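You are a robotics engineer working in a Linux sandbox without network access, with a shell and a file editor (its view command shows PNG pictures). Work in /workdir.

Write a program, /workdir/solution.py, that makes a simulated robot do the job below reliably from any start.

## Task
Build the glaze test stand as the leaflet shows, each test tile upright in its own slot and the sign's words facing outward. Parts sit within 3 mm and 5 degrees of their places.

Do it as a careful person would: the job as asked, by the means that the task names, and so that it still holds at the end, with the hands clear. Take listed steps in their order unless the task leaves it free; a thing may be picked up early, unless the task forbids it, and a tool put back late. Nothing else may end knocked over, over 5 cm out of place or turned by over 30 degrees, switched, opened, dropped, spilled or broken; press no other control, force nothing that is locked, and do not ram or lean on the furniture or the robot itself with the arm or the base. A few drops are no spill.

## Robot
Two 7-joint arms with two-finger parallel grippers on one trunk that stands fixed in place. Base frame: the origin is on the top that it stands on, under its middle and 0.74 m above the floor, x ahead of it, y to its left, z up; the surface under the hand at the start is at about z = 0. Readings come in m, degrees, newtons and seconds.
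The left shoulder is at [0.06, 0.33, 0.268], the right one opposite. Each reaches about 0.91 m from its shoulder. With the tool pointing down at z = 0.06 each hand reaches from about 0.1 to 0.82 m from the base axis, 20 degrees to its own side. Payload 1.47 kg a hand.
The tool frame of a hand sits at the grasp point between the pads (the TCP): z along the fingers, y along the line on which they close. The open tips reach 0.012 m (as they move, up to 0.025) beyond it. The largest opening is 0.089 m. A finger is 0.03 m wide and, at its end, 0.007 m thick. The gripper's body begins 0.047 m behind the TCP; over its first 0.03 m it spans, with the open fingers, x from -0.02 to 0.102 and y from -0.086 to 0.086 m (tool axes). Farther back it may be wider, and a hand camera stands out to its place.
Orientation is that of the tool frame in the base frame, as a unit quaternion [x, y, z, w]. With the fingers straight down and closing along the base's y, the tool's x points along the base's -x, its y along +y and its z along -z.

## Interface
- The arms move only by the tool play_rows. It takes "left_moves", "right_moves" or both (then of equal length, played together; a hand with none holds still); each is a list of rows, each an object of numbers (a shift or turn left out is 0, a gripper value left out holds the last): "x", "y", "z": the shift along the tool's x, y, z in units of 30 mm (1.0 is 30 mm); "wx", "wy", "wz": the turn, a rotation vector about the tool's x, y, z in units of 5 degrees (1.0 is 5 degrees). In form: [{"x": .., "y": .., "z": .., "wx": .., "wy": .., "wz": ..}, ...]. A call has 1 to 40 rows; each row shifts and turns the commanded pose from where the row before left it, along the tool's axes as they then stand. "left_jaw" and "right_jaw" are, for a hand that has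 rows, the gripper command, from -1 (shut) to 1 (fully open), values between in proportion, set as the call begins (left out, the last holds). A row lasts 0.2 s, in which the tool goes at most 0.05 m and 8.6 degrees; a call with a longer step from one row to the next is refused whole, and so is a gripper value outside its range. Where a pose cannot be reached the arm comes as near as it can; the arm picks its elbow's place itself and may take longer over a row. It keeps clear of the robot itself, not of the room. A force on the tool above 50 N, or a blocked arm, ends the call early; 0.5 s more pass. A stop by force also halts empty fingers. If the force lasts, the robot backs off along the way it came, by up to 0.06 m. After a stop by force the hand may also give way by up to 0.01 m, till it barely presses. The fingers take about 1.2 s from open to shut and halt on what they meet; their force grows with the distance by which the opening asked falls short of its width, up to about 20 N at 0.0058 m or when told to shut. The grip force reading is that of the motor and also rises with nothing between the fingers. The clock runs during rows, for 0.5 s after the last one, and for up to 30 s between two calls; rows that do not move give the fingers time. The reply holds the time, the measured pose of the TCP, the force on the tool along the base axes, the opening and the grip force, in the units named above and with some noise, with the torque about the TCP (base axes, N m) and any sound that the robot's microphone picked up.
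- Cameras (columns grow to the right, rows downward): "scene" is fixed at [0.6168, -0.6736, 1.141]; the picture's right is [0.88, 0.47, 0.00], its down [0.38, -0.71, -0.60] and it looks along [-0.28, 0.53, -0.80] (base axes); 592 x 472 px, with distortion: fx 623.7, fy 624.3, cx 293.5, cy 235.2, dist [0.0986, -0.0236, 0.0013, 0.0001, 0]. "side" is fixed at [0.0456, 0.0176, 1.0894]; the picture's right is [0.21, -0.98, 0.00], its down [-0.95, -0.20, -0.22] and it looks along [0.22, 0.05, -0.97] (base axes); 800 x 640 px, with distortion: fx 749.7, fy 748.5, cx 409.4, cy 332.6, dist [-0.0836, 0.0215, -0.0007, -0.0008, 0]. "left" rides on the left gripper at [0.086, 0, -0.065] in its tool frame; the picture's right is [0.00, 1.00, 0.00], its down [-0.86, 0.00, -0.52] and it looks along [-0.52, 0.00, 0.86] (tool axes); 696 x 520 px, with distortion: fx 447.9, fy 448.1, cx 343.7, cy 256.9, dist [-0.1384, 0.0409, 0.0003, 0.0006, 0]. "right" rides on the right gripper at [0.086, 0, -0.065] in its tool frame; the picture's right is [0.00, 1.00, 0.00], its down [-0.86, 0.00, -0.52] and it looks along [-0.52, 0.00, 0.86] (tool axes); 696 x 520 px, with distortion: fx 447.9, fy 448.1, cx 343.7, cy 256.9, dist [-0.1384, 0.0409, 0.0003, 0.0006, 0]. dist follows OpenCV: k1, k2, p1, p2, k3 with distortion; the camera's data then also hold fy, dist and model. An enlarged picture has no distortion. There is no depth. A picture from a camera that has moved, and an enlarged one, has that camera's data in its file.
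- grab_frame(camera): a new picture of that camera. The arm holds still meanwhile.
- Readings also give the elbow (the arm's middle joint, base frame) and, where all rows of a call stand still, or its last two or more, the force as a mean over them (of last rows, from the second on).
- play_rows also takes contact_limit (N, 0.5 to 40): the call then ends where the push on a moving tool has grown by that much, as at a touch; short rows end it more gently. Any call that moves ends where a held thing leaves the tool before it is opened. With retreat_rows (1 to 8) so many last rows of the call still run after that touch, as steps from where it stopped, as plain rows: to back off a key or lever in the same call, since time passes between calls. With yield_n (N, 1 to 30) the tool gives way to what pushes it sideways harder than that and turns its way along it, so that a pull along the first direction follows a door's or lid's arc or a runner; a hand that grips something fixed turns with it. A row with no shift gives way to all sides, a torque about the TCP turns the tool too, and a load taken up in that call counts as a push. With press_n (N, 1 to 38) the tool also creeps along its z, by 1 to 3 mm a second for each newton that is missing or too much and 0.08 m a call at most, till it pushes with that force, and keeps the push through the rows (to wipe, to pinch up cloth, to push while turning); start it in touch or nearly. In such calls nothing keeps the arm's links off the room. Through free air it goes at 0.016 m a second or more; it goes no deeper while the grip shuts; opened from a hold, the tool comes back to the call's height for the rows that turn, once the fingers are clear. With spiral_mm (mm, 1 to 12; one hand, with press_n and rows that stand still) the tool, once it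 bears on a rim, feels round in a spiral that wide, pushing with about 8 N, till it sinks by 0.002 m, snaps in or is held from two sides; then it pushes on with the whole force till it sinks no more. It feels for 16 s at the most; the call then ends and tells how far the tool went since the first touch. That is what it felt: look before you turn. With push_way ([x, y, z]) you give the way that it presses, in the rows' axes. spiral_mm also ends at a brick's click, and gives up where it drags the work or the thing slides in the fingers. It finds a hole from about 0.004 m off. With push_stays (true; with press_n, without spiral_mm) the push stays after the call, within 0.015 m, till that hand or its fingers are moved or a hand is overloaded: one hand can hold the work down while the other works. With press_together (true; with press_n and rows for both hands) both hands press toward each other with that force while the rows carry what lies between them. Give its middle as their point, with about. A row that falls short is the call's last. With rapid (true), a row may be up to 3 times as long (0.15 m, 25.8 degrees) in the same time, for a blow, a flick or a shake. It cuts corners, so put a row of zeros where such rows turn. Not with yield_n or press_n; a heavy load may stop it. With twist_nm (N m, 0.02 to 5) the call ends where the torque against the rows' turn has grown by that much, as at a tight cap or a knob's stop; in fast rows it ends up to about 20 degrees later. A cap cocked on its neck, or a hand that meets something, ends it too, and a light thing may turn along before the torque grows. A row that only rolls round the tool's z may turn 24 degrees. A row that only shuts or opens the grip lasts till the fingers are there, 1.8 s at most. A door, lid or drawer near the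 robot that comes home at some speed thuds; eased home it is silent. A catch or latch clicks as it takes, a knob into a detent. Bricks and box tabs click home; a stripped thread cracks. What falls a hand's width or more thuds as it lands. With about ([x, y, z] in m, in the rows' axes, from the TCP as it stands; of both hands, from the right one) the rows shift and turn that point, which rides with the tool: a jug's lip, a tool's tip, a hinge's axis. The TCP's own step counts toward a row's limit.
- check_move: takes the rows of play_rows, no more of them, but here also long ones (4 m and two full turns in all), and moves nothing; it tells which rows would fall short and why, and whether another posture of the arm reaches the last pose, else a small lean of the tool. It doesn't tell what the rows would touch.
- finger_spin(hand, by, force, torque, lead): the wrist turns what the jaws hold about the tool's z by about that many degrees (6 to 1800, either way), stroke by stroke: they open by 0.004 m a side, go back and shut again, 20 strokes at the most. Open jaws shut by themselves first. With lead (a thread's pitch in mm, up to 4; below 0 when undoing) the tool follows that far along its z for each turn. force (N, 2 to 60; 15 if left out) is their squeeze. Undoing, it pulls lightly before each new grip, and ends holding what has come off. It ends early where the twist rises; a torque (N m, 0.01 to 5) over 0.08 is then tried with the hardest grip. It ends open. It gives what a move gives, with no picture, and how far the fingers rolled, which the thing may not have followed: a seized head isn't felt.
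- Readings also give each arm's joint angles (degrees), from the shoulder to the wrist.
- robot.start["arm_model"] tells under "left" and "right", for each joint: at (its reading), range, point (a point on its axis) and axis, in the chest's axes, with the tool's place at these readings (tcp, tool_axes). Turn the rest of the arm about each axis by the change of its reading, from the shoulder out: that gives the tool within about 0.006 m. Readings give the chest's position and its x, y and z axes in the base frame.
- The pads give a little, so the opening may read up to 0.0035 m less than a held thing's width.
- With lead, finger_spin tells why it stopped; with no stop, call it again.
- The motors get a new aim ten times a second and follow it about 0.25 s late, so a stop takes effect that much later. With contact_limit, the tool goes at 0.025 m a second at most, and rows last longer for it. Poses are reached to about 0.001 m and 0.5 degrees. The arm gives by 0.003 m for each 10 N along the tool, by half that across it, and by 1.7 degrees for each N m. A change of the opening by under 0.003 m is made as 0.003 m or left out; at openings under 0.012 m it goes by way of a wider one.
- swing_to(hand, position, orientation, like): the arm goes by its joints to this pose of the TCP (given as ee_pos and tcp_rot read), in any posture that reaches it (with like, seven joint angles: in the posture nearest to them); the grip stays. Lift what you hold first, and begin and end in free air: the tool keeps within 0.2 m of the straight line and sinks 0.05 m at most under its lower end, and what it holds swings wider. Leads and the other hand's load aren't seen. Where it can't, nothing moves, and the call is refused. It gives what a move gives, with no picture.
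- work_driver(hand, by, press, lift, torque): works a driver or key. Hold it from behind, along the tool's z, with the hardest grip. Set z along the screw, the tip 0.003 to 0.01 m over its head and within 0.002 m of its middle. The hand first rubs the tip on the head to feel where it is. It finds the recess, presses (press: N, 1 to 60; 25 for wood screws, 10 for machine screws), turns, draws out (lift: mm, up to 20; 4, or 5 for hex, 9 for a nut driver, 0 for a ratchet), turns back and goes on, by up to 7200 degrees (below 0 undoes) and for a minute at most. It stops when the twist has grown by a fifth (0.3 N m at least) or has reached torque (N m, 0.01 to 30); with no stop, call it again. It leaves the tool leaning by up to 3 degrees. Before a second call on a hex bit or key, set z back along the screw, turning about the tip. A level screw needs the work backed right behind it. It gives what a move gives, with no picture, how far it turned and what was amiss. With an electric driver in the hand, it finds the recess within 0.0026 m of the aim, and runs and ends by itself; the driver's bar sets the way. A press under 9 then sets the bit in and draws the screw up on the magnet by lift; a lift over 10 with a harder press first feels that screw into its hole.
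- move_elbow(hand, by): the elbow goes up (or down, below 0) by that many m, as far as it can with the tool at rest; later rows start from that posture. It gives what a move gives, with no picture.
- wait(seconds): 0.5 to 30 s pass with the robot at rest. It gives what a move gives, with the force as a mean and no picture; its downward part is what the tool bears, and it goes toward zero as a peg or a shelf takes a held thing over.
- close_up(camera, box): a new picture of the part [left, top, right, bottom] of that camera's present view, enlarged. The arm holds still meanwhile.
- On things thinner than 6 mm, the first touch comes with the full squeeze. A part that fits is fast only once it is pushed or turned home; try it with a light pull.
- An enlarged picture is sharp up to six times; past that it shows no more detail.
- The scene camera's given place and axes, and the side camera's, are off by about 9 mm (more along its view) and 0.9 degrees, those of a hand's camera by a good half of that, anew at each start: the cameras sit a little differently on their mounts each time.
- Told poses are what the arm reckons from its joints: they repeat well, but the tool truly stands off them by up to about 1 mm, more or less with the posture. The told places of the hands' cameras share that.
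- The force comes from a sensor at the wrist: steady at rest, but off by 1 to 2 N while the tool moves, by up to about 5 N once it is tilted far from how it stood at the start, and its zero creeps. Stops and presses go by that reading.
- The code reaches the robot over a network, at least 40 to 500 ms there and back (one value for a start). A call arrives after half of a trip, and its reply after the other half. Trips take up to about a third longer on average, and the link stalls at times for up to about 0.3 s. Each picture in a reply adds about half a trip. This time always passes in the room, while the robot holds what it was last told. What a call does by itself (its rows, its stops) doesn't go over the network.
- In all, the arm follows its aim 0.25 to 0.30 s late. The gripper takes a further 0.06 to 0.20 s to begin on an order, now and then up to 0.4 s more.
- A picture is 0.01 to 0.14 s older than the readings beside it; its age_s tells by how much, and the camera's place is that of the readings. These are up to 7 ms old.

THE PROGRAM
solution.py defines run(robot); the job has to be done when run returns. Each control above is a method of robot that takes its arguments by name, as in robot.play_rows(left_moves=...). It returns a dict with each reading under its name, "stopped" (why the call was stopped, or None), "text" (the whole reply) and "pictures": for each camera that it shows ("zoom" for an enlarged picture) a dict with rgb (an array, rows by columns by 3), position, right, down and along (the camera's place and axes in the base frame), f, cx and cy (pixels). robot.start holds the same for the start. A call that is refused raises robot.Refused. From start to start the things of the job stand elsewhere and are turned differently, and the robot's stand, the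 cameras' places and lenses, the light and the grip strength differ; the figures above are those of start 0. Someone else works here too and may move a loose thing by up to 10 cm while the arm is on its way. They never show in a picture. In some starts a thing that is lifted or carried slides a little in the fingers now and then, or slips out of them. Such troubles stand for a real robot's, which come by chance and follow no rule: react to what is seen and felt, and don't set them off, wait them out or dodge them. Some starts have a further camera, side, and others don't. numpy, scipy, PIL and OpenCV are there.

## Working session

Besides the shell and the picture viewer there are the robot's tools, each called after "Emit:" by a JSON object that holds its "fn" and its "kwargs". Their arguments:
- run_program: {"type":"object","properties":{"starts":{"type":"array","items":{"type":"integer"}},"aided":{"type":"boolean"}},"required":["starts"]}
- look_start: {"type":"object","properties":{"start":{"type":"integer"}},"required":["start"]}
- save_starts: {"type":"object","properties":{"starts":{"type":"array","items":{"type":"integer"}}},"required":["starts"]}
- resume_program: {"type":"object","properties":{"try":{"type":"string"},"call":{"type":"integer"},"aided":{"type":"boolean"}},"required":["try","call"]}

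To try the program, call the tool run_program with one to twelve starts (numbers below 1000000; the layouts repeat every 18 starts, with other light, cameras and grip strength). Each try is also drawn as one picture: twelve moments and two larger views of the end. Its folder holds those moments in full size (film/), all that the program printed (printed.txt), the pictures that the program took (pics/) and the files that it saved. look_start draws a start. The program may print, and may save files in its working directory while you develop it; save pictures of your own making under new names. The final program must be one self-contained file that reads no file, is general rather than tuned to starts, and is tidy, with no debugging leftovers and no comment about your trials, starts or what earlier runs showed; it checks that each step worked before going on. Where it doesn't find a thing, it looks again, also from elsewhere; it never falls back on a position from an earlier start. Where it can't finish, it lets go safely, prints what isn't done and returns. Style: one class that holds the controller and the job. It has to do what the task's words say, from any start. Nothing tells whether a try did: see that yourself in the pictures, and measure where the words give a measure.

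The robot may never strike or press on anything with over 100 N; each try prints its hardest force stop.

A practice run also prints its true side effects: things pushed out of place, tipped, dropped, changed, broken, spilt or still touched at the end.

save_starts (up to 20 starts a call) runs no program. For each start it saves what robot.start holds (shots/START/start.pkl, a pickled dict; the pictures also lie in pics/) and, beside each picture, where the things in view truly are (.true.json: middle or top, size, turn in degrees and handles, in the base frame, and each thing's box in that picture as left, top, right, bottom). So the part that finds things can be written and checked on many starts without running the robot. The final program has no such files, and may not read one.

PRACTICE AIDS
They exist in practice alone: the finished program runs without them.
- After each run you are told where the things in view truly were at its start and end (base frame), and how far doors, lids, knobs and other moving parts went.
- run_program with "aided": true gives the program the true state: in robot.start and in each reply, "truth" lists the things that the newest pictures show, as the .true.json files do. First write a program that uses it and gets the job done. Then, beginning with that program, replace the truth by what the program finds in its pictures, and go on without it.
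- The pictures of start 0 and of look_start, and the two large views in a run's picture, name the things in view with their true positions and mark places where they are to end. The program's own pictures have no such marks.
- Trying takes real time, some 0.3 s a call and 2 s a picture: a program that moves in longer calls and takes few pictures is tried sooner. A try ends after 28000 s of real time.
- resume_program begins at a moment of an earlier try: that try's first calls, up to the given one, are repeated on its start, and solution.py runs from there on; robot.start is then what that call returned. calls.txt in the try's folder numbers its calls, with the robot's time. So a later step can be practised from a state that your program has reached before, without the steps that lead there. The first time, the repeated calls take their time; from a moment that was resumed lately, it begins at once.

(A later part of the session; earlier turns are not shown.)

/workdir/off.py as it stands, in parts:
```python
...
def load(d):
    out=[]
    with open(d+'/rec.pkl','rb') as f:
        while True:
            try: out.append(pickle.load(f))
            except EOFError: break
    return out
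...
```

```bash
cd /workdir && sed -n 800,1200p final.py
```

```text
            cv2.line(kernels[int(a[1] == b[1])], a, b, 1.0)
        kernels /= kernels.sum((1, 2), keepdims=True) + kernels.sum() / 2
        cells = np.array([[cell, 0, -cell * half], [0, cell, -cell * half], [0, 0, 0], [0, 0, 1]])
        found = []
        for yaw in range(0, 180, 3):
            plane = frame(*middle, yaw)
            flat = warped(view.image, lens_matrix(view) @ (inverse(view.pose) @ plane)[:3] @ cells, 2 * half)
            match = sum(cv2.filter2D(marks, -1, kernel) for marks, kernel in zip(edge_maps(flat, 2), kernels))
            for _ in range(3):
                _, score, _, (i, j) = cv2.minMaxLoc(match)
                found.append((score, plane @ frame((i - half) * cell, (j - half) * cell, -middle[2])))
                cv2.circle(match, (i, j), 6, 0.0, -1)
        places = []
        for _, pose in sorted(found, key=lambda item: -item[0]):
            offsets = [between(pose, other) for other in places]
            if all(np.linalg.norm(o[:2]) > 10 or abs((o[5] + 90) % 180 - 90) > 7 for o in offsets):
                places.append(pose)
                if len(places) == count:
                    break
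        return places

    def find(self, view, part, places):
        """Tries a part and its load at these places on the table and keeps the best match."""
        group, before = self.with_load(part), part.pose
        for member in group:
            member.known = False
        others = self.bodies([p for p in self.parts if p.known and p.hand is None])
        best = 0.0, before
        for place, turn in itertools.product(places, (0,) if part.kind == "rail" else (0, 180)):
            self.relocate(group, place @ frame(yaw=turn))
            swapped = part.kind == "setter" and (inverse(before) @ part.pose)[0, 0] < 0
            if swapped or gap(self.bodies([part]), others) < -5:
                continue
            share = self.fit([view], group, (3, 3, 0, 0, 0, 2)).share
            share *= self.in_sight(view, apply(part.pose, SHAPES[part.kind].top[:, :3]), [part]).mean() ** 0.5
            if share > best[0]:
                best = share, part.pose
        found = best[0] > 0.5
        self.relocate(group, best[1] if found else before)
        for member in group:
            member.known = found
        return found

    def find_leaflet(self, views):
        """The leaflet is an obstacle: a sheet that is brighter than all around its outline."""
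        model = SHAPES["leaflet"]
        inward = 7 * np.cross(unit(np.array([-265.0, 0, 135])), model.ways)
        inward *= np.sign(((model.points.mean(0) - model.points) * inward).sum(1))[:, None]
        pairs = np.stack([model.points + inward, model.points - inward])[:, ::2]
        guesses = self.random.uniform((380, -450, -35), (700, 450, 35), (20000, 3))
        for spread in (1.0, 0.5, 0.25, 0.0):
            turn = np.exp(1j * np.radians(guesses[:, 2, None, None]))
            flat = (pairs[..., 0] + 1j * pairs[..., 1]) * turn + (guesses[:, :2] @ (1, 1j))[:, None, None]
            points = np.stack([flat.real, flat.imag, np.broadcast_to(pairs[..., 2], flat.shape)], -1)
            scores = 0
            for view in views:
                light, pixels = view.image.min(2), project(view, points)
                inside = ((pixels > 0) & (pixels < light.shape[::-1])).all((1, 3))
                values = sample(light, pixels) / np.median(light)
                scores += (inside * np.clip(values[:, 0] - np.maximum(values[:, 1], 1), -0.3, 0.3)).sum(1)
            best = guesses[np.argsort(-scores)[:60]]
            guesses = best.repeat(60, 0) + spread * self.random.normal(0, (8, 15, 2), (3600, 3))
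        self.leaflet.pose = frame(*best[0, :2], 0, best[0, 2])
        self.leaflet.known = scores.max() > 3

    def survey(self, wanted):
        """Looks over the table from one place after another until all these are found."""
        for hand, x, y in LOOKOUTS:
            missing = [part for part in wanted if not part.known]
            if not missing:
                break
            goal = self.viewpoint(hand, (x, y, 0), 520, 180, 15)
            if self.posture(hand, goal) is not None and self.travel(hand, goal, WIDEST):
                view = self.look(hand)
                places = {kind: self.likely_places(view, kind, 12 if kind == "rail" else 6)
                          for kind in {part.kind for part in missing}}
                for part in missing:
                    self.find(view, part, places[part.kind])
        return all(part.known for part in wanted)

    def views_of(self, point, yaws, distance, tilt, outline=None):
        """Slanted pictures of a point, from each of these sides that is in reach."""
        for yaw in yaws:
            for hand in sorted(HANDS if point[1] > 0 else HANDS[::-1], key=self.parked):
                goal = self.viewpoint(hand, point, distance, yaw, tilt)
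                if (self.posture(hand, goal) is not None and self.clearance(goal, WIDEST) > 20
                        and self.travel(hand, goal, WIDEST)):
                    yield self.look(hand, outline)
                    break

    def views_of_holder(self, holder, point, turns):
        for turn in turns:
            outline = self.outline_of(*self.with_load(holder))
            for view in self.views_of(apply(holder.pose, point), [heading(holder.pose) + turn], 330, -5, outline):
                if self.track(view, holder, 4):
                    yield view
                else:
                    self.survey([holder])

    def read_glazes(self):
        """Names the tiles by how their colours stand to each other."""
        tiles = [part for part in self.parts if part.kind == "tile"]
        faces = [(x, y, z) for x in (-4, 4) for y in range(-12, 13, 4) for z in range(36, 53, 4)]
        seen = [[] for _ in tiles]
        for view in self.views_of_holder(self.setter, (0, 0, 15), (0, 180, 40, -40, 140, -140) * 2):
            for tile, colours in zip(tiles, seen):
                colours += self.colour(view, tile, faces)
            if all(seen):
                colours = np.array([np.mean(colours, 0) for colours in seen])
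                misses = contrasts(colours)[:, None] - contrasts(np.log(list(GLAZES.values())))
                costs = ((misses - 0.5 * misses.mean(2, keepdims=True)) ** 2).sum(2)
                for tile, k in zip(tiles, linear_sum_assignment(costs)[1]):
                    tile.name = f"{list(GLAZES)[k]} tile"
                return True
        return False

    def read_sign(self, sign):
        """Turns the frame of the sign in the block so that its pale label lies on the front."""
        face = [(x, y, z) for x in (-3, 3) for y in range(-42, 43, 3) for z in range(14, 34, 2)]
        board = [(x, y, 15) for x in (-80, -58) for y in range(-45, 46, 5)]
        for view in self.views_of_holder(self.block, (-50, 0, 15), (180, 0, 150, -150, 30, -30)):
            colours = self.colour(view, sign, face) + self.colour(view, self.block, board)
            if len(colours) == 2:
                pale = colours[0][2] - colours[1][2] > -0.3
                if pale != (apply(inverse(sign.pose), view.pose[:3, 3])[0] < 0):
                    sign.pose, sign.seat = sign.pose @ frame(yaw=180), sign.seat @ frame(yaw=180)
                return True
        return False

    # Finding what has fallen

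    def edge_bins(self, view, parts, most=None):
        """Visible edge points, and which of eight directions lies across each."""
        points, along = self.visible_edges(view, parts, most)
        return points, np.round(np.arctan2(along[:, 0], -along[:, 1]) * 8 / np.pi).astype(int) % 8

    def fresh_edges(self, view):
        """Edge maps of a picture in which the known things count little."""
        maps = np.array(edge_maps(view.image, 8))
        points, bins = self.edge_bins(view, [part for part in self.parts if part.known])
        columns, rows = project(view, points).round().astype(int).T
        explained, covered = np.zeros_like(maps), np.zeros_like(maps[0])
        for shift in (-1, 0, 1):
            explained[(bins + shift) % 8, rows, columns] = 0.8
        for solid in np.concatenate([view.hands, self.bodies([self.leaflet] * int(self.leaflet.known))]):
            points = solid[0] + corners([(-solid[4], solid[4])]) @ solid[1:4]
            if points[:, 2].max() < view.pose[2, 3] - 20:
                cv2.fillConvexPoly(covered, cv2.convexHull(project(view, points).astype(np.int32)), 1.0)
        kernel = np.ones((5, 5), np.uint8)
        return np.array([cv2.dilate(marks * (1 - cv2.dilate(np.maximum(known, covered), kernel)), kernel[:3, :3])
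                         for marks, known in zip(maps, explained)]) - 0.3

    def evidence(self, views, part):
        """For each visible edge point of the part: how well the fresh edges bear it out."""
        found = []
        for view in views:
            points, bins = self.edge_bins(view, [part], 400)
            columns, rows = project(view, points).round().astype(int).T
            found += list(view.edges[bins, rows, columns])
        return np.array(found or [-1])

    def tumbled(self, kind):
        """A chance pose in which a part may come to rest, with its middle over the origin."""
        outline = corners(SHAPES[kind].boxes)
        odds = np.tile(np.ptp(outline, axis=0), 2) ** -0.75
        face = self.random.choice(6, p=odds / odds.sum())
        tilt = self.random.uniform(-45, 45, 2) * (self.random.random(2) < 0.4)
        pose = frame(0, 0, 0, self.random.uniform(0, 360), *tilt)
        pose[:3, :3] = pose[:3, :3] @ np.roll(np.diag((1, 1, 1) if face < 3 else (1, -1, -1)), face + 1, 1)
        outline = apply(pose, outline)
        return frame(*-outline.mean(0)[:2], self.random.choice((0, 16, 16, 45, 90)) - outline[:, 2].min()) @ pose

    def sightings(self, view, spot, part, count):
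        """The poses round a spot in which the part's edges best match an overhead picture's."""
        reach, found = 80, []
        maps = np.pad(view.edges, ((0, 0), (reach, reach), (reach, reach)))
        for _ in range(2000):
            part.pose = frame(*spot[:2]) @ self.tumbled(part.kind)
            points, bins = self.edge_bins(bare(view), [part], 400)
            stride = len(points) // 48 + 1
            cells = (project(view, points[::stride]) / 2).round().astype(int).clip(0, view.edges.shape[1])
            match = np.zeros((2 * reach, 2 * reach), np.float32)
            for k, (i, j) in zip(bins[::stride], cells):
                match += maps[k, j:j + 2 * reach, i:i + 2 * reach]
            _, score, _, (i, j) = cv2.minMaxLoc(match)
            scale = 2 * (1 - self.middle(part)[2] / view.f)
            found.append((stride * score, frame((i - reach) * scale, (reach - j) * scale) @ part.pose))
        return [pose for _, pose in sorted(found, key=lambda item: -item[0])[:count]]

    def likely_poses(self, views, spot, part, count):
        """Sightings from each picture, moved along the line of sight to suit the others."""
        views = [overhead(view, spot, 560) for view in views]
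        for view in views:
            view.edges = np.array([cv2.GaussianBlur(marks, (0, 0), 1.0)[::2, ::2] for marks in self.fresh_edges(view)])
        found = []
        for view in views:
            for pose in self.sightings(view, spot, part, 80):
                part.pose = pose
                ray = view.pose[:3, 3] - self.middle(part)
                shifts = (np.arange(0, 130, 2.5) - self.outline_of(part)[:, 2].min())[:, None] * ray / ray[2]
                scores = np.zeros(len(shifts))
                for other in views:
                    points, bins = self.edge_bins(bare(other), [part], 400)
                    cells = (project(other, points + shifts[:, None]) / 2).round().astype(int)
                    cells = cells.clip(0, other.edges.shape[1] - 1)
                    scores += other.edges[bins, cells[..., 1], cells[..., 0]].sum(1)
                found.append((scores.max(), frame(*shifts[scores.argmax()]) @ pose))
        poses = []
        for _, pose in sorted(found, key=lambda item: -item[0]):
            if all(np.abs(between(pose, other)).max() > 6 for other in poses):
                poses.append(pose)
        return poses[:count]

    def best_sighting(self, views, part, poses, spread, firmness):
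        """Fits the part from each pose and keeps the one that the pictures and gravity bear out best.

        It has to touch something, and only an upright part may sink into it, as into a slot.
        firmness is how much it counts against a pose that it sinks into the table.
        """
        for view in views:
            view.edges = self.fresh_edges(view)
        fits, obstacles = [], self.obstacles([part])
        for pose in poses:
            part.pose = pose
            self.fit(views, [part], spread)
            evidence, air = self.evidence(views, part), gap(self.bodies([part]), obstacles)
            if air < 0 and part.pose[2, 2] > 0.9:
                air = min(0, gap(solids(raised(part.pose, 13), SHAPES[part.kind].boxes), obstacles))
            sunk = max(0, -2 - self.outline_of(part)[:, 2].min())
            score = evidence.sum() - 2 * max(0, abs(air) - 2) - firmness * sunk ** 2
            fits.append(Record(score=score, share=evidence.mean(), pose=part.pose))
        best = max(fits, key=lambda fit: fit.score)
        part.pose = best.pose
        return best

    def settle(self, views, part):
        """Lays a part quite flat on what is under it, if it nearly lies so."""
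        up = part.pose[2, :3]
        if np.abs(up).max() < np.cos(np.radians(4)):
            return
        turn = np.degrees(np.cross(part.pose[:3, :3] @ up.round(), Z))
        part.pose = about(frame(*self.middle(part)), step(np.r_[0, 0, 0, turn])) @ part.pose
        near = np.array([solid for solid in self.obstacles([part]) if gap(self.bodies([part]), solid[None]) < 4])
        if len(near):
            lift = min(near[:, 0, 2] + near[:, 4, 2] - self.outline_of(part)[:, 2].min(), key=abs)
            part.pose = raised(part.pose, lift if abs(lift) < 3 else 0)
        self.fit(views, [part], (1, 1, 0, 0, 0, 1))

    def flips(self, part):
        """The part's pose and those that fill the same box."""
        pivot = part.pose @ frame(z=SHAPES[part.kind].boxes[0, 1, 2] / 2)
        turns = {"side": [], "rail": [frame(pitch=a) for a in (90, 180, 270)], "tile": [frame(roll=180)],
                 "sign": [frame(roll=180), frame(pitch=180), frame(yaw=180)]}[part.kind]
        return [about(pivot, turn) @ part.pose for turn in [np.eye(4)] + turns]

    def orient(self, views, part):
        """Turns the frame of a tile or the sign so that its bare foot is down and the label in front.

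        False if the pictures do not tell.
        """
        depth, width, height = SHAPES[part.kind].boxes[0, 1] * (1, 0.8, 1)
        labelled, steps = part.kind == "sign", {-1: [[], []], 1: [[], []]}
        for view, side in itertools.product(views, steps):
            low, middle, high = (
                self.colour(view, part, list(itertools.product([side * depth], np.linspace(-width, width, 15),
                                                               share * height + np.arange(-2, 3, 2))))
                for share in (0.17, 0.5, 0.83))
            for found, end in zip(steps[side if labelled else 1], (low, high)):
                if middle and end:
                    change = end[0] - middle[0]
                    found.append(np.linalg.norm(change - 0.6 * change.mean()))
        side = max(steps, key=lambda side: max(sum(steps[side], [-1])))
        low, high = (np.mean(found or [0.15]) for found in steps[side])
        sure = max(low, high) > 0.3 if labelled else abs(high - low) > 0.1
        if high > low + 0.1 * (not sure):
            part.pose = self.flips(part)[1]
        if labelled and sure == (side > 0):
            part.pose = part.pose @ frame(yaw=180)
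        return sure

    def search(self, part):
        """Looks for a loose part round the place where it was last seen, then farther off."""
        last, yaws = part.pose, itertools.cycle((45, -45, 180, 90, -135, 0, 135, -90))

        def three_views(point, distance):
            return list(itertools.islice(self.views_of(point, itertools.islice(yaws, 8), distance, 3), 3))

        for x, y, distance, least in SEARCHES:
            spot = np.r_[last[:2, 3] + (x, y), 20]
            views = three_views(spot, distance)
            if len(views) < 2:
                continue
            poses = self.likely_poses(views, spot, part, 16) + [raised(last, -fall) for fall in range(0, 65, 8)]
            if self.best_sighting(views, part, poses, (3, 3, 3, 6, 6, 4), 0).score < 0:
                continue
            views = three_views(self.middle(part), 240) + views[:2]
            poses = [raised(pose, -fall) for pose in self.flips(part) for fall in (-6, 0, 7, 14)]
            if self.best_sighting(views, part, poses, (2, 2, 2, 4, 4, 3), 2).score > least:
                self.settle(views, part)
                part.sure = part.kind in ("side", "rail") or self.orient(views, part)
                part.known = True
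                return True
        part.pose = last
        return False

    # Moving among the parts

    def held(self, hand):
        return next((part for part in self.parts if part.hand == hand), None)

    def standing(self, ignore=()):
        """The solids of all that stands on the table."""
        parts = [p for p in self.parts if p.known and p.hand is None and not any(p is q for q in ignore)]
        return np.concatenate([self.bodies(parts), self.fixtures])

    def obstacles(self, ignore=()):
        return np.concatenate([self.table, self.standing(ignore)])

    def clearance(self, tool, opening, load=None, obstacles=None):
        moving = solids(tool, gripper_boxes(opening))
        if load is not None:
            moving = np.concatenate([moving, solids(tool @ load.grip, SHAPES[load.kind].boxes)])
        return gap(moving, self.obstacles() if obstacles is None else obstacles)

    def travel(self, hand, goal, opening=None):
        """Takes a hand to a goal, by way of its resting place if the arm is twisted or gets stuck."""
        load = self.held(hand)
        if not self.park(OTHER[hand]):
            return False
        if not self.raise_elbow(hand) and load is None:
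            self.park(hand)
        return (self.cross(hand, goal, opening)
                or self.held(hand) is load and self.park(hand) and self.cross(hand, goal, opening))

    def cross(self, hand, goal, opening=None):
        """Goes up, across at the lowest clear height, and down to the goal; goes back if it is stopped.

        A long load gets more room, since it may tilt in the fingers.
        """
        start, load, extra = self.aim[hand], self.held(hand), 0
        if load is not None:
            opening, extra = None, 0.2 * np.abs(apply(load.grip, corners(SHAPES[load.kind].boxes))[:, 0]).max()
        width = max(self.opening(hand), opening or 0)
        tall = np.concatenate([self.fixtures, self.bodies([self.leaflet] * int(self.leaflet.known))])
        low = self.obstacles([self.leaflet])[:-len(self.fixtures)]
        bonus = max(10, 19 - min(self.clearance(pose, width, load, tall) for pose in (start, goal)))
        best = None
        for height in np.arange(min(start[2, 3], goal[2, 3], 435), 450, 15):
            a, b = (raised(pose, max(0, height - pose[2, 3])) for pose in (start, goal))
            room = min(min(self.clearance(raised(pose, -extra), width, load, low),
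                           self.clearance(pose, width, load, tall) + bonus) for pose in [a] + self.path(hand, a, b, 20))
            if room > 6 and any(self.posture(hand, top) is None for top, end in ((a, start), (b, goal))
                                if top[2, 3] > end[2, 3]):
                room = 6
            if best is None or room > best[0] + 1:
                best = room, a, b
            if room >= 18:
                break
        _, a, b = best
        if a[2, 3] > start[2, 3] + 1 and not self.move(hand, a):
            return False
        way = self.path(hand, a, b) + [b] + self.path(hand, b, goal) + [goal]
        if self.play(hand, way, opening):
            return True
        if self.held(hand) is load:
            reached = np.argmin([np.linalg.norm(between(self.aim[hand], pose)) for pose in way])
            self.play(hand, way[:reached][::-1] + [a])
        return False

    def parked(self, hand):
        return np.abs(between(self.aim[hand], RESTS[hand])).max() < 8

    def park(self, hand):
        """Takes an arm out of the other's way and puts its elbow upright again. True if it got there."""
        for _ in range(3):
            if self.parked(hand):
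                break
            if not self.cross(hand, RESTS[hand]):
                if not self.move(hand, raised(self.aim[hand], max(0, 380 - self.aim[hand][2, 3]))):
                    inward = frame(*60 * unit(MEETING - self.aim[hand][:3, 3]))
                    self.move(hand, inward @ self.aim[hand], pace=5, contact_limit=4)
            if (abs(self.joints(hand)[2]) > 25 or not self.parked(hand)) and self.aim[hand][2, 3] > 300:
                self.swing(hand, RESTS[hand])
        return self.parked(hand)

    # Planning

    def ease(self, hand, tool):
        """How easily the arm reaches a pose and the air above it, from 0 (not at all) to 3."""
        bend = 0
        for up in (0, 110):
            joints = self.posture(hand, raised(tool, up)) if slant(tool) < 42 else None
            if joints is None:
                return 0
            bend = max(bend, joints[3])
        return min(3, (179 - bend) / 4)

    def holds(self, part, failed):
        """Ways to hold the part, best first, or the one in which it is held."""
        if part.hand is not None:
            return [Record(hand=part.hand, pose=inverse(part.grip), width=part.width, cost=0, room=3)]
```

```bash
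cd /workdir && sed -n 1200,1660p final.py
```

```text
            return [Record(hand=part.hand, pose=inverse(part.grip), width=part.width, cost=0, room=3)]
        holds, nearer = [], "left" if part.pose[1, 3] > -30 else "right"
        for hand, grasp in itertools.product(HANDS, GRASPS[part.kind]):
            cost = grasp.cost + 0.01 * slant(part.pose @ grasp.pose) + 0.5 * (hand != nearer)
            cost += sum(0.4 + (hold.pose is grasp.pose) for hold in failed if hold.hand == hand)
            holds.append(altered(grasp, hand=hand, cost=cost, room=None))
        return sorted(holds, key=lambda hold: hold.cost)

    def room_to_pick(self, part, hold):
        """The free room round the hand as it takes this hold; also chooses how wide it opens."""
        if hold.room is None:
            tool, obstacles, hold.room = part.pose @ hold.pose, self.obstacles([part]), 0
            ease = self.ease(hold.hand, tool)
            if ease and self.clearance(tool, hold.width, None, obstacles) > -0.3:
                room = {slack: min(slack, *(self.clearance(backed(tool, up), hold.width + 2 * slack, None, obstacles)
                                            for up in (2, 25, 50, 80)))
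                        for slack in np.minimum((5, 3.5, 2.5), (WIDEST - hold.width) / 2)}
                hold.slack = max(room, key=room.get)
                hold.room = min(room[hold.slack], ease)
        return hold.room

    def to_seats(self, part, seats, hold):
        """Plans that put the part from this hold into one of the seats."""
        obstacles = self.obstacles([part])
        liked, weight = {"side": (180, 0.8), "tile": (0, 0.35)}.get(part.kind, (-90 * SIDE[hold.hand], 0.35))
        for holder, seat in seats:
            tool = holder.pose @ seat @ hold.pose
            ease = self.ease(hold.hand, tool)
            if not ease:
                continue
            room = min(self.clearance(raised(tool, up), hold.width + 5, None, obstacles) for up in (0, 25, 50))
            if room > (0.5 if part.hand is None else 0):
                eye = (raised(tool, 15) @ CAMERA_MOUNT)[:3, 3]
                cost = weight * (1 - np.cos(np.radians(heading(tool) - heading(holder.pose) - liked)))
                mouth = apply(holder.pose @ seat, (0, 0, 20))
                steepness = np.degrees(np.arcsin(unit(eye - mouth)[2]))
                cost += hidden(mouth[None], eye, obstacles)[0] + 0.05 * max(0, abs(steepness - 48) - 15)
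                yield Record(merit=min(room, ease, hold.room) - cost, holder=holder, seat=seat,
                             act=partial(self.place, part, holder, seat))

    def spare_seats(self, part, seats):
        """Empty slots in the block or the setter from which the part can be moved to a seat."""
        shelf, slots = (self.setter, SETTER_SEATS) if part.kind == "tile" else (self.block, BLOCK_SEATS)
        taken = [other.pose for other in self.with_load(shelf)[1:]]
        for (kind, slot), turn in itertools.product(slots, (0, 180)):
            if kind != part.kind and (kind, part.kind) != ("side", "sign"):
                continue
            slot = slot @ frame(yaw=turn + 90 * (kind != part.kind))
            if all(np.linalg.norm(between(pose, shelf.pose @ slot)[:3]) > 15 for pose in taken):
                before, (part.pose, part.hand) = (part.pose, part.hand), (shelf.pose @ slot, None)
                onward = self.best_plan(part, self.holds(part, []), partial(self.to_seats, part, seats))
                part.pose, part.hand = before
                if onward is not None and onward.merit > -1:
                    yield shelf, slot

    def takers(self, part, seats):
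        """Holds from above for either hand; those that cannot reach a seat cost more."""
        for hand, grasp in itertools.product(HANDS, GRASPS[part.kind]):
            if slant(grasp.pose) < 42:
                hold = altered(grasp, hand=hand, room=3)
                merit = max((plan.merit for plan in self.to_seats(part, seats, hold)), default=-2)
                yield altered(hold, cost=hold.cost + 3 - merit)

    def to_other_hand(self, part, takers, hold):
        """The best plan that hands the part over from this hold, with the hands meeting in a V."""
        giving = np.concatenate([solids(hold.pose @ frame(z=-back), gripper_boxes(hold.width + 8)) for back in (0, 30)])
        for taker in takers:
            left, right = (hold.pose, taker.pose) if hold.hand == "left" else (taker.pose, hold.pose)
            if taker.hand == hold.hand or abs(left[:3, 2] @ right[:3, 2]) > 0.55 or min(
                    self.clearance(taker.pose @ frame(z=-back), taker.width + 10, None, giving)
                    for back in (0, 20, 40, 70)) < 4:
                continue
            across, up = unit(right[:3, 2] - left[:3, 2]), -unit(right[:3, 2] + left[:3, 2])
            fork = np.eye(4)
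            fork[:3] = np.c_[np.cross(across, up), across, up, (left[:3, 3] + right[:3, 3]) / 2]
            for yaw in (0, 20, -20):
                pose = frame(*MEETING, yaw) @ inverse(fork)
                if all(self.posture(way.hand, pose @ way.pose @ frame(z=-back)) is not None
                       for way in (hold, taker) for back in (0, 160)):
                    yield Record(merit=hold.room - taker.cost, act=partial(self.hand_over, part, taker, pose))
                    return

    def to_table(self, part, hold):
        yield Record(merit=hold.room, act=partial(self.lay_down, part))

    def best_plan(self, part, holds, plans_from):
        """Of all plans from these holds, the one with the most room and the least cost."""
        best = None
        for hold in holds:
            if best is not None and 3 - hold.cost <= best.merit:
                break
            for plan in plans_from(hold) if self.room_to_pick(part, hold) > 0.5 else ():
                if best is None or plan.merit - hold.cost > best.merit:
                    best = altered(plan, hold=hold, merit=plan.merit - hold.cost)
        return best

    def plan(self, part, seats, failed):
        """Straight to a seat, or else by way of a spare slot, the other hand or the table."""
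        best = partial(self.best_plan, part, self.holds(part, failed))
        return (best(partial(self.to_seats, part, seats))
                or best(partial(self.to_seats, part, list(self.spare_seats(part, seats))))
                or best(partial(self.to_other_hand, part, sorted(self.takers(part, seats), key=lambda t: t.cost)))
                or best(partial(self.to_table, part)))

    # Picking and placing

    def confirm(self, hand, part, spread):
        """Looks whether the part is still where it was, and refines its place."""
        root = self.root(part)
        view = self.look(hand, self.outline_of(root, part) if spread > 1 else self.outline_of(part), 25)
        if self.track(view, root, spread) and root is not part:
            if self.fit([view], [part], (1, 1, 0, 0, 0, 1)).share < (0.45 if spread > 1 else 0.3):
                part.on, part.known, part.fallen = None, False, True
        return root.known and part.known

    def close_on(self, part, hold):
        """Shuts the fingers. True if they hold something of the right width."""
        self.set_jaw(hold.hand, 0)
        if abs(self.opening(hold.hand) + 0.5 - hold.width) > 2.5:
            self.set_jaw(hold.hand, hold.width + 8)
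            return False
        miss = between(part.pose @ hold.pose, self.tool(hold.hand))
        part.hand, part.on, part.width, part.doubts = hold.hand, None, hold.width, 0
        part.grip = inverse(hold.pose @ step(miss * (1, 0, 1, 0, 1, 0)))
        return True

    def let_go(self, part):
        hand, part.hand = part.hand, None
        part.pose = self.tool(hand) @ part.grip
        self.set_jaw(hand, part.width + 7)
        self.move(hand, backed(self.aim[hand], 70), pace=10)

    def pick(self, part, hold):
        hand, tips = hold.hand, part.pose @ hold.pose @ frame(z=fingertip(hold.width))
        over = self.outline_of(part)[:, 2].max() - tips[2, 3] + 9
        if not (self.travel(hand, backed(part.pose @ hold.pose, 105), WIDEST)
                and self.confirm(hand, part, 3)
                and self.move(hand, backed(part.pose @ hold.pose, min(over, 75)), pace=10,
                              opening=hold.width + 2 * hold.slack)
                and self.confirm(hand, part, 1)):
            return False
        goal = part.pose @ hold.pose
        self.move(hand, backed(goal, min(over, 75) - 4), goal, pace=4, contact_limit=4)
        if np.linalg.norm(between(goal, self.tool(hand))[:3]) > 2.5 or not self.close_on(part, hold):
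            self.move(hand, backed(self.aim[hand], 80), pace=15)
            return False
        if not self.move(hand, raised(self.aim[hand], 25), pace=5, contact_limit=12) and part.hand is not None:
            self.let_go(part)
            return False
        return True

    def measure_grip(self, view, part):
        """Follows a small slide of the part in the fingers. False if it is not found there.

        The sign is seen edge on, which hardly shows its tilt.
        """
        if self.screened(view, part):
            return True
        if part.kind == "sign":
            share = self.fit_held(view, part, [part.pose], (1, 0.3, 0.7, 0.2, 0.3, 0.2))
        else:
            slides = [raised(part.pose, -slide) for slide in (0, 4, 9, 18)]
            share = self.fit_held(view, part, slides, (2.5, 0.3, 3, 0.2, 4, 0.3))
        part.sure = share > 0.65 - 0.12 * part.doubts
        if part.sure:
            part.grip = inverse(view.tool) @ part.pose
        part.pose = view.tool @ part.grip
        return part.sure

    def measure(self, part, holder, seat, wide):
        """Looks at the held part and at its seat in one picture."""
        near = {"side": box(0, 0, 140, 80, 0, 86), "rail": box(0, 0, 120, 230, -30, 18),
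                "tile": box(0, 0, 40, 100, 0, 30), "sign": box(0, 0, 50, 120, 0, 36)}[part.kind]
        part.pose = self.tool(part.hand) @ part.grip
        view = self.look(part.hand, np.r_[apply(holder.pose @ seat, corners([near])), self.outline_of(part)], 20)
        if not self.measure_grip(view, part) or wide and not self.track(view, self.root(holder), 3):
            return False
        spread = 1.0 if wide else 0.4
        self.fit([view], self.with_load(holder) if part.kind == "rail" else [holder],
                 (spread, spread, 0, 0, 0, spread / 3))
        return True

    def place(self, part, holder, seat):
        """Lines the held part up over its seat, pushes it home and lets go once it is seen to be in."""
        hand = part.hand
        depth = 15 if part.kind == "rail" else SHAPES[holder.kind].boxes[0, 1, 2] - seat[2, 3]
        foot = corners(SHAPES[part.kind].boxes)
        foot = foot[foot[:, 2] == 0]

        def above(height):
            return raised(holder.pose @ seat, height) @ inverse(part.grip)

        def offsets():
            return apply(inverse(holder.pose @ seat) @ part.pose, foot) - foot

        def lower(height, pace):
            part.sure = self.move(hand, above(depth + height), above(depth + 3), pace=pace, contact_limit=4)
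            return part.sure

        aside = 0 if part.kind == "tile" else 12
        hover = min((above(depth + 40) @ frame(y=y) for y in (-aside, aside)), key=lambda pose: np.hypot(*pose[:2, 3]))
        if not (self.travel(hand, hover) and self.measure(part, holder, seat, True)
                and any(self.to_seats(part, [(holder, seat)], self.holds(part, [])[0]))
                and lower(34, 5)):
            return
        for attempt in range(6):
            if not self.measure(part, holder, seat, False):
                return
            if np.abs(offsets()[:, :2]).max() < (0.9 if part.kind == "rail" else 0.6) + 0.15 * attempt:
                break
            if not lower(9, 3):
                return
        start = frame(*NUDGES[part.jams % len(NUDGES)] * unit(self.aim[hand][:2, 0])) @ self.aim[hand]
        self.move(hand, start, raised(start, -offsets()[:, 2].min() - 1.5), pace=1.0, contact_limit=8)
        if part.hand is None:
            return
        part.pose = self.tool(hand) @ part.grip
        view = self.look(hand, self.outline_of(part), 30)
        if offsets()[:, 2].min() < 4 and self.measure_grip(view, part) and offsets()[:, 2].max() < depth - 4:
            self.let_go(part)
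            self.check_seated(hand, part, holder, seat)
        else:
            part.jams += 1
            if part.jams % 3 == (1 if part.kind == "sign" else 2):
                part.sure = False
            self.move(hand, raised(self.aim[hand], depth + 15), pace=4)

    def sits_in(self, part, holder, seat):
        """Notes the part as seated if it is as good as there."""
        seated = altered(part, pose=holder.pose @ seat)
        if (np.linalg.norm(self.middle(part) - self.middle(seated)) < 4
                and np.linalg.norm(between(seated.pose, part.pose)[3:]) < 4.5):
            part.pose, part.on, part.seat, part.fallen = seated.pose, holder, seat, False
        return part.on is holder

    def check_seated(self, hand, part, holder, seat):
        """Looks at the part from one side or another; if it is not in its seat, it counts as loose."""
        part.pose = holder.pose @ seat
        outline = np.r_[self.outline_of(part), apply(part.pose, corners([box(0, 0, 70, 110, 0, 20)]))]
        yaws = [heading(self.aim[hand]) + turn for turn in (30, -30)] + [0, 50, -50, 180, 130, -130]
        chances = 3
        for view in self.views_of(self.middle(part), yaws, 220, 0, outline):
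            self.track(view, self.root(holder), 2)
            part.pose = holder.pose @ seat
            fit = self.fit([view], [part], (1, 1, 3, 3, 3, 1))
            if fit.count > 30 and fit.share > 0.62 and self.sits_in(part, holder, seat):
                return
            part.pose = holder.pose @ seat
            chances -= fit.count > 30
            if not chances:
                break
        part.known, part.fallen = False, True

    def hand_over(self, part, taker, pose):
        giver, hand = part.hand, taker.hand
        if not self.travel(giver, pose @ inverse(part.grip)):
            return
        part.pose = self.tool(giver) @ part.grip
        if not self.measure_grip(self.look(giver, self.outline_of(part), 30), part):
            return

        def approach(back, opening, spread):
            if not self.move(hand, part.pose @ taker.pose @ frame(z=-back), opening=opening, pace=20):
                return False
            view = self.look(hand, self.outline_of(part), 40)
            return self.fit([view], [part], [spread] * 6).share > 0.35

        self.set_jaw(hand, WIDEST)
        if (self.move(hand, part.pose @ taker.pose @ frame(z=-160))
                and approach(100, WIDEST, 3) and approach(62, taker.width + 10, 1.2)):
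            goal, width = part.pose @ taker.pose, part.width
            if self.move(hand, goal @ frame(z=-56), goal, pace=4, contact_limit=4) and self.close_on(part, taker):
                self.set_jaw(giver, width + 8)
                hand = giver
        self.move(hand, self.aim[hand] @ frame(z=-150), pace=12)
        self.park(hand)

    def show(self, part):
        """Shows the held part to the other hand's camera: how it sits, and which way up it is."""
        hand, other = part.hand, OTHER[part.hand]
        side = SIDE[other]
        part.doubts += 1
        goals = [frame(*MEETING, roll=-side * tilt) @ frame(yaw=yaw) @ DOWN
                 for tilt in (0, 55) for yaw in range(0, 360, 15)]
        marked = part.kind in ("tile", "sign")
        goal = max((goal for goal in goals if self.posture(hand, goal) is not None),
                   key=lambda goal: marked * side * (goal @ part.grip)[1, 0] + abs(goal[1, 1]))
        self.move(hand, raised(self.aim[hand], np.clip(260 - self.aim[hand][2, 3], 0, 120)))
        if part.hand is None or not self.travel(hand, goal):
            return
        pads, held = self.pads(part), self.tool(hand) @ part.grip
        part.pose = held
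        goal = self.viewpoint(other, self.middle(part), 260, 90 * side, -59)
        if self.posture(other, goal) is not None and self.move(other, goal, opening=WIDEST):
            outline = apply(inverse(pads), self.outline_of(part))
            reach, slide = np.linalg.norm(outline, axis=1).max(), max(8, -outline[:, 2].min())
            view = self.look(other, apply(pads, corners([box(0, 0, 2 * reach, 0, -0.5 * reach, reach + slide)])))
            poses = [about(pads, frame(z=z, pitch=pitch)) @ pose
                     for pose in (self.flips(part) if part.kind == "sign" else [held])
                     for z in np.arange(0, slide + 5, 12) for pitch in range(-75, 76, 15)]
            if self.fit_held(view, part, poses, (5, 0, 5, 0, 6, 0)) > 0.4:
                part.sure = not marked or self.orient([view], part)
                part.grip = inverse(self.tool(hand)) @ part.pose
            part.pose = self.tool(hand) @ part.grip
        self.park(other)

    def lay_down(self, part):
        """Sets the held part down on a free spot of the table, on the face that is lowest."""
        hand = part.hand
        up = -part.grip[2, :3]
        axis = np.eye(3)[np.abs(up).argmax()] * np.sign(up[np.abs(up).argmax()])
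        turn = np.cross(DOWN[:3, :3] @ part.grip[:3, :3] @ axis, Z)
        tool = step(np.r_[0, 0, 0, unit(turn) * np.degrees(np.arcsin(np.linalg.norm(turn)))]) @ DOWN
        tool = raised(tool, -apply(tool @ part.grip, corners(SHAPES[part.kind].boxes))[:, 2].min())
        spots = sorted(itertools.product(range(220, 461, 30), range(-480, 481, 40)),
                       key=lambda spot: np.hypot(*(spot - self.plinth.pose[:2, 3])))
        obstacles = self.standing()
        for room, spot, yaw in itertools.product((29, 10), spots, (180, 90, 270, 135, 225)):
            goal = frame(*spot, 0, yaw) @ tool
            if self.clearance(goal, WIDEST, part, obstacles) > room and self.posture(hand, goal) is not None:
                if self.travel(hand, raised(goal, 60)):
                    if self.move(hand, raised(goal, 8), pace=5, contact_limit=4):
                        self.move(hand, raised(goal, -8), pace=1, contact_limit=4)
                    break
                if part.hand is None:
                    break
        if part.hand is not None:
            self.let_go(part)
            part.known, part.fallen = False, True

    def drag(self, part):
        """Draws a loose part that no grasp reaches toward free room, with shut fingers pressed on its top."""
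        middle, top = self.middle(part), self.outline_of(part)[:, 2].max()
        obstacles = self.standing([part])
        ways = [[frame(yaw=yaw) @ frame(x) @ frame(yaw=-yaw) for x in (0, 15, 30, 45, 60)] for yaw in range(0, 360, 15)]
        ways.sort(key=lambda way: -sum(gap(solids(shift @ raised(part.pose, 3), SHAPES[part.kind].boxes), obstacles)
                                       for shift in way))
        for way, pitch, hand, yaw in itertools.product(ways[:6], (0, 25, -25), HANDS, range(15, 360, 30)):
            tool = frame(*middle[:2], top, yaw, pitch) @ DOWN @ frame(z=-fingertip(0))
            poses = [raised(tool, up) for up in (80, 50, 25)] + [shift @ tool for shift in way]
            if all(self.clearance(pose, 0, None, obstacles) > 2 for pose in poses) and all(
                    self.ease(hand, pose) for pose in (tool, poses[-1])):
                break
        else:
            return False
        if not (self.travel(hand, poses[0], 0) and self.move(hand, raised(tool, 8), pace=5, contact_limit=3)):
            return False
        self.move(hand, raised(tool, middle[2] - top - 8), pace=1, contact_limit=2)
        self.move(hand, way[-1] @ self.aim[hand], pace=3, press_n=3, yield_n=6)
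        part.pose, part.known = way[-1] @ part.pose, False
        return self.move(hand, raised(self.tool(hand), 90), pace=10)

    # The job

    def prepare(self):
        """Calibrates the cameras and finds and names all the parts."""
        for hand in HANDS:
            self.move(hand, raised(self.aim[hand], 400 - self.aim[hand][2, 3]), opening=WIDEST)
        for hand in HANDS:
            self.swing(hand, RESTS[hand])
        views = []
        for hand, y in (("right", -230), ("left", 230)):
            for x, tilt in ((540, 45), (480, 40), (600, 50)):
                goal = self.viewpoint(hand, (x, y, 0), 520, 180, tilt)
                view = self.swing(hand, goal) and self.move(hand, goal) and self.calibrate(hand)
                if view:
                    views.append(altered(view, pose=view.tool @ self.mount[hand]))
                    break
            else:
                raise RuntimeError(f"the {hand} camera could not be calibrated")
            self.swing(hand, RESTS[hand])
        self.find_leaflet(views)
        for holder, seats in ((self.block, BLOCK_SEATS), (self.setter, SETTER_SEATS)):
            for kind, seat in seats:
                self.add(kind, holder, seat)
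        rails = [self.add("rail") for _ in RAIL_SEATS]
        if not self.survey([self.plinth, self.block, self.setter, *rails]):
            raise RuntimeError("not all parts were found")
        self.level_camera("left")
        self.level_camera("right")
        if not self.read_glazes():
            raise RuntimeError("the tiles' colours could not be read")
        sign = next(part for part in self.parts if part.kind == "sign")
        sign.sure = self.read_sign(sign)

    def transfer(self, part, holder, seat):
        """Brings a part into its seat, from whatever state it is in. True once it sits there."""
        seats = [(holder, seat @ frame(yaw=turn)) for turn in ((0, 180) if part.kind in ("rail", "tile") else (0,))]
        failed, part.jams = [], 0
        for _ in range(24):
            if part.on is holder:
                return True
            lost = next((root for root in (self.root(holder), self.root(part)) if not root.known), None)
            if lost is not None:
                before = self.middle(lost)
                if not (self.search(lost) if lost.fallen else self.survey([lost])):
                    break
                if np.linalg.norm(self.middle(lost) - before) > 8:
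                    failed.clear()
                if lost is part and part.sure and any(self.sits_in(part, *seat) for seat in seats):
                    return True
            elif part.hand is None or part.sure:
                plan = self.plan(part, seats, failed)
                if plan is None:
                    if not (part.fallen and self.drag(part)):
                        break
                elif part.hand is not None:
                    plan.act()
                elif not self.pick(part, plan.hold):
                    failed.append(plan.hold)
            elif part.doubts < 5:
                self.show(part)
            else:
                self.lay_down(part)
        if part.hand is not None:
            self.lay_down(part)
        return part.on is holder

    def build(self):
        """Follows the leaflet: the sides, the rails, the tiles from the back row to the front, the sign.

        A tile or sign that cannot be put in gets a second try at the end.
        """
        self.prepare()
        sides, rails = ([part for part in self.parts if part.kind == kind] for kind in ("side", "rail"))
        named = {part.name: part for part in self.parts}
        for part, seat in zip(sides + rails, SIDE_SEATS + RAIL_SEATS):
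            if not self.transfer(part, self.plinth, seat):
                raise RuntimeError(f"a {part.name} could not be put in")
            self.undone.remove(part.name)
        steps = []
        for rail, row in list(zip(rails, ROWS))[::-1]:
            turn = frame(yaw=0 if (inverse(self.plinth.pose) @ rail.pose)[0, 0] > 0 else 180)
            steps += [(named[f"{glaze} tile"], rail, turn @ seat) for glaze, seat in zip(row, TILE_SEATS)]
        steps.append((named["sign"], self.plinth, SIGN_SEAT))
        for part, holder, seat in 2 * steps:
            if part.name in self.undone and self.transfer(part, holder, seat):
                self.undone.remove(part.name)

    def work(self):
        """Builds as far as it can, and ends with the hands empty and clear."""
        try:
            self.build()
        except (RuntimeError, self.robot.Refused) as trouble:
            print("Stopped:", trouble)
        for hand in HANDS:
            self.aim[hand] = self.tool(hand)
            if self.held(hand) is not None:
                self.lay_down(self.held(hand))
            self.park(hand)
        print("Not in place: " + ", ".join(self.undone) if self.undone else "The stand is built.")


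def run(robot):
    StandBuilder(robot).work()
```

```bash
cd /workdir && ls; ls shots | tr '\n' ' '; echo; ls shots/0 shots/0/pics; cat summ.sh; python3 - <<'E'
import ast,re
src=open('/workdir/final.py').read()
t=ast.parse(src)
names=[n.name for n in ast.walk(t) if isinstance(n,(ast.FunctionDef,))]
for n in names:
    if len(re.findall(r'\b'+n+r'\b',src))<2: print('unused def',n)
for n in t.body:
    if isinstance(n,ast.Assign):
        for tg in n.targets:
            for m in ast.walk(tg):
                if isinstance(m,ast.Name) and len(re.findall(r'\b'+m.id+r'\b',src))<2: print('unused const',m.id)
# unused locals
for f in ast.walk(t):
    if isinstance(f,ast.FunctionDef):
        st={m.id for m in ast.walk(f) if isinstance(m,ast.Name) and isinstance(m.ctx,ast.Store)}|{a.arg for a in f.args.args}
        ld={m.id for m in ast.walk(f) if isinstance(m,ast.Name) and isinstance(m.ctx,ast.Load)}
        u=st-ld-{'_','self'}
        if u: print(f.name,u)
print(max(len(l) for l in src.splitlines()))
E
```

```text
L
__pycache__
cal0.pkl
devrec.py
devrun.py
devtools.py
drops.py
e1.py
ed.py
exp_survey.py
explore_base.py
final.py
lk.py
m1.py
m2.py
m3.py
m4.py
m5.py
m6.py
m7.py
m8.py
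m9.py
meas.py
mk.sh
mkres.py
mont.py
multi.py
off.py
old
pics
replay.py
runs
shots
show.py
solution.py
src
start0
summ.sh
t_cal.py
t_cal2.py
t_cal3.py
t_cal4.py
t_cal5.py
t_cal6.py
t_cmd.py
t_conf.py
t_crowd.py
t_drag.py
t_find.py
t_grip.py
t_grip2.py
t_jam.py
t_m.py
t_or.py
t_plan.py
t_rail.py
t_s1.py
t_s2.py
t_s3.py
t_search.py
t_search2.py
t_show.py
t_smoke.py
t_tile.py
t_tile2.py
t_tile3.py
t_told.py
t_told2.py
t_told3.py
t_z.py
v
x_hand.py
x_side.py
x_side2.py
0 1 10 11 12 13 14 15 16 17 2 3 4 5 6 7 8 9 
shots/0:
pics
start.pkl

shots/0/pics:
000_left.json
000_left.png
000_left.true.json
000_right.json
000_right.png
000_right.true.json
000_scene.json
000_scene.png
000_scene.true.json
000_side.json
000_side.png
000_side.true.json
#!/bin/bash
for d in /workdir/runs/$1_start*; do echo -n "== $(basename $d) "; awk '{ if ($3=="PLAN") {p=1; printf " %s", substr($4,1,3)} else if ($3=="RESULT") {if ($NF!="seated") printf "(%s%s)", $NF, $1; else printf "."} else if ($3=="LOST"||$3=="INJECT"||$3=="LAID"||$3=="GAVEUP") printf "<%s%s>", $3, $1; else if ($3=="SEARCH"||$3=="HANDED"||$3=="SHOWN") printf "<%s%s>", substr($3,1,4), ($0 ~ /True.*(up|$)/ && ($5=="True"||$6=="True")) ? "" : "-NO" $1; else if ($3=="find") {if (p) printf "<find %s>", $4} else if ($3=="STOP" && $5!="stopped") printf "<short%s>", $1 }' $d/log.txt; echo " | $(tail -1 $d/printed.txt)"; done
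unused def run
unused def __init__
120
```

```bash
cd /workdir && python3 - <<'E'
import json,cv2,numpy as np
ims=[]
for s in range(18):
    best=None
    for cam in ('scene','side','left','right'):
        try: t=json.load(open(f'shots/{s}/pics/000_{cam}.true.json'))
        except Exception as e: continue
        things=t if isinstance(t,list) else t.get('things',t)
        if s==0 and cam=='scene': print(str(t)[:900])
        for th in things:
            if isinstance(th,dict) and 'leaf' in str(th.get('name','')):
                b=th.get('box')
                if b is not None:
                    a=(b[2]-b[0])*(b[3]-b[1])
                    print(s,cam,b)
E
```

```text
{'time_s': 0.0, 'things': [{'name': 'stepped side', 'centre': [0.338, 0.257, 0.057], 'size': [0.01, 0.12, 0.101], 'yaw': -98.0, 'tilt': 0, 'foot_top_z': [0.006, 0.107], 'box': [369, 166, 421, 200]}, {'name': 'stepped side', 'centre': [0.33, 0.201, 0.057], 'size': [0.01, 0.12, 0.101], 'yaw': -98.0, 'tilt': 0, 'foot_top_z': [0.006, 0.107], 'box': [356, 182, 408, 215]}, {'name': 'title sign', 'centre': [0.249, 0.241, 0.024], 'size': [0.1, 0.006, 0.036], 'yaw': -98.0, 'tilt': 0, 'foot_top_z': [0.006, 0.042], 'box': [343, 155, 369, 188]}, {'name': 'slotted rail', 'centre': [0.277, 0.343, 0.009], 'size': [0.228, 0.028, 0.018], 'yaw': -6.0, 'tilt': 0, 'foot_top_z': [0.0, 0.018], 'box': [347, 129, 428, 181]}, {'name': 'red test tile', 'centre': [0.385, -0.23, 0.034], 'size': [0.034, 0.008, 0.055], 'yaw': -65.0, 'tilt': 0, 'foot_top_z': [0.006, 0.061], 'box': [308, 348, 314, 377]}, {'name': 'oran
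1 scene [119, 70, 305, 275]
1 side [296, 58, 619, 284]
1 left [-16, 124, 676, 522]
1 right [551, 177, 707, 427]
2 scene [45, 71, 238, 289]
2 side [368, -12, 609, 222]
2 left [-6, 249, 501, 533]
2 right [335, 192, 707, 537]
3 scene [414, 207, 566, 480]
3 side [349, 82, 521, 274]
3 left [-13, 51, 278, 490]
3 right [527, 408, 704, 505]
6 scene [58, -7, 232, 198]
6 side [331, 3, 587, 211]
6 left [-19, 221, 399, 536]
6 right [206, 174, 707, 534]
7 scene [366, 78, 508, 316]
7 side [87, 14, 438, 295]
7 left [26, 194, 690, 523]
7 right [431, 229, 708, 535]
10 scene [326, 58, 551, 295]
10 side [269, -8, 591, 186]
10 left [-19, 201, 514, 532]
10 right [469, 240, 708, 534]
12 scene [363, 55, 584, 315]
12 side [404, 42, 650, 267]
12 left [-19, 226, 321, 536]
12 right [157, 191, 707, 531]
15 scene [113, 80, 217, 245]
15 side [479, 153, 830, 515]
15 left [-10, -4, 349, 537]
15 right [264, 170, 707, 536]
16 scene [288, 77, 492, 324]
16 side [416, 157, 680, 355]
16 left [-14, 59, 518, 519]
16 right [630, 441, 703, 523]
```

```bash
cd /workdir && ls runs | tail -14; ls runs/024_start306* | head -20; ls runs/024_start306*/pics | head -12; ls runs/024_start306*/pics | wc -l; du -sh runs; df -h . | tail -1
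```

```text
023_start213
023_start215
024_start306
024_start309
024_start310
024_start312
024_start314
024_start316
024_start318
024_start320
024_start321
024_start322
024_start323
024_start326
calls.txt
film
film.png
log.txt
looks.pkl
o024_fit.jpg
o027_fit.jpg
o031_fit.jpg
o034_fit.jpg
o036_fit.jpg
o038_fit.jpg
o042_fit.jpg
o044_fit.jpg
o050_fit.jpg
o052_fit.jpg
o054_fit.jpg
o056_fit.jpg
o060_fit.jpg
o062_fit.jpg
o064_fit.jpg
000_left.json
000_left.png
000_right.json
000_right.png
000_scene.json
000_scene.png
000_side.json
000_side.png
009_zoom.json
009_zoom.png
010_zoom.json
010_zoom.png
234
11G	runs
/dev/vda        252G   13G   69G  16% /
```

```bash
cd /workdir && python3 - <<'E'
import cv2,glob,numpy as np,json,os
ims=[]
for d in sorted(glob.glob('runs/024_start*')):
    fs=sorted(glob.glob(d+'/pics/*_zoom.png'))
    # first view of each hand: 1st and 4th zoom
    cand=[cv2.imread(fs[i]) for i in (0,3)]
    im=np.hstack([cv2.resize(c,(348,260),interpolation=cv2.INTER_AREA) for c in cand])
    cv2.putText(im,d[-3:],(5,250),0,0.7,(0,0,255),2)
    ims.append(im)
m=np.vstack([np.hstack(ims[i:i+2]) for i in range(0,12,2)])
cv2.imwrite('v/a.png',m)
E
```

```text
(no output)
```

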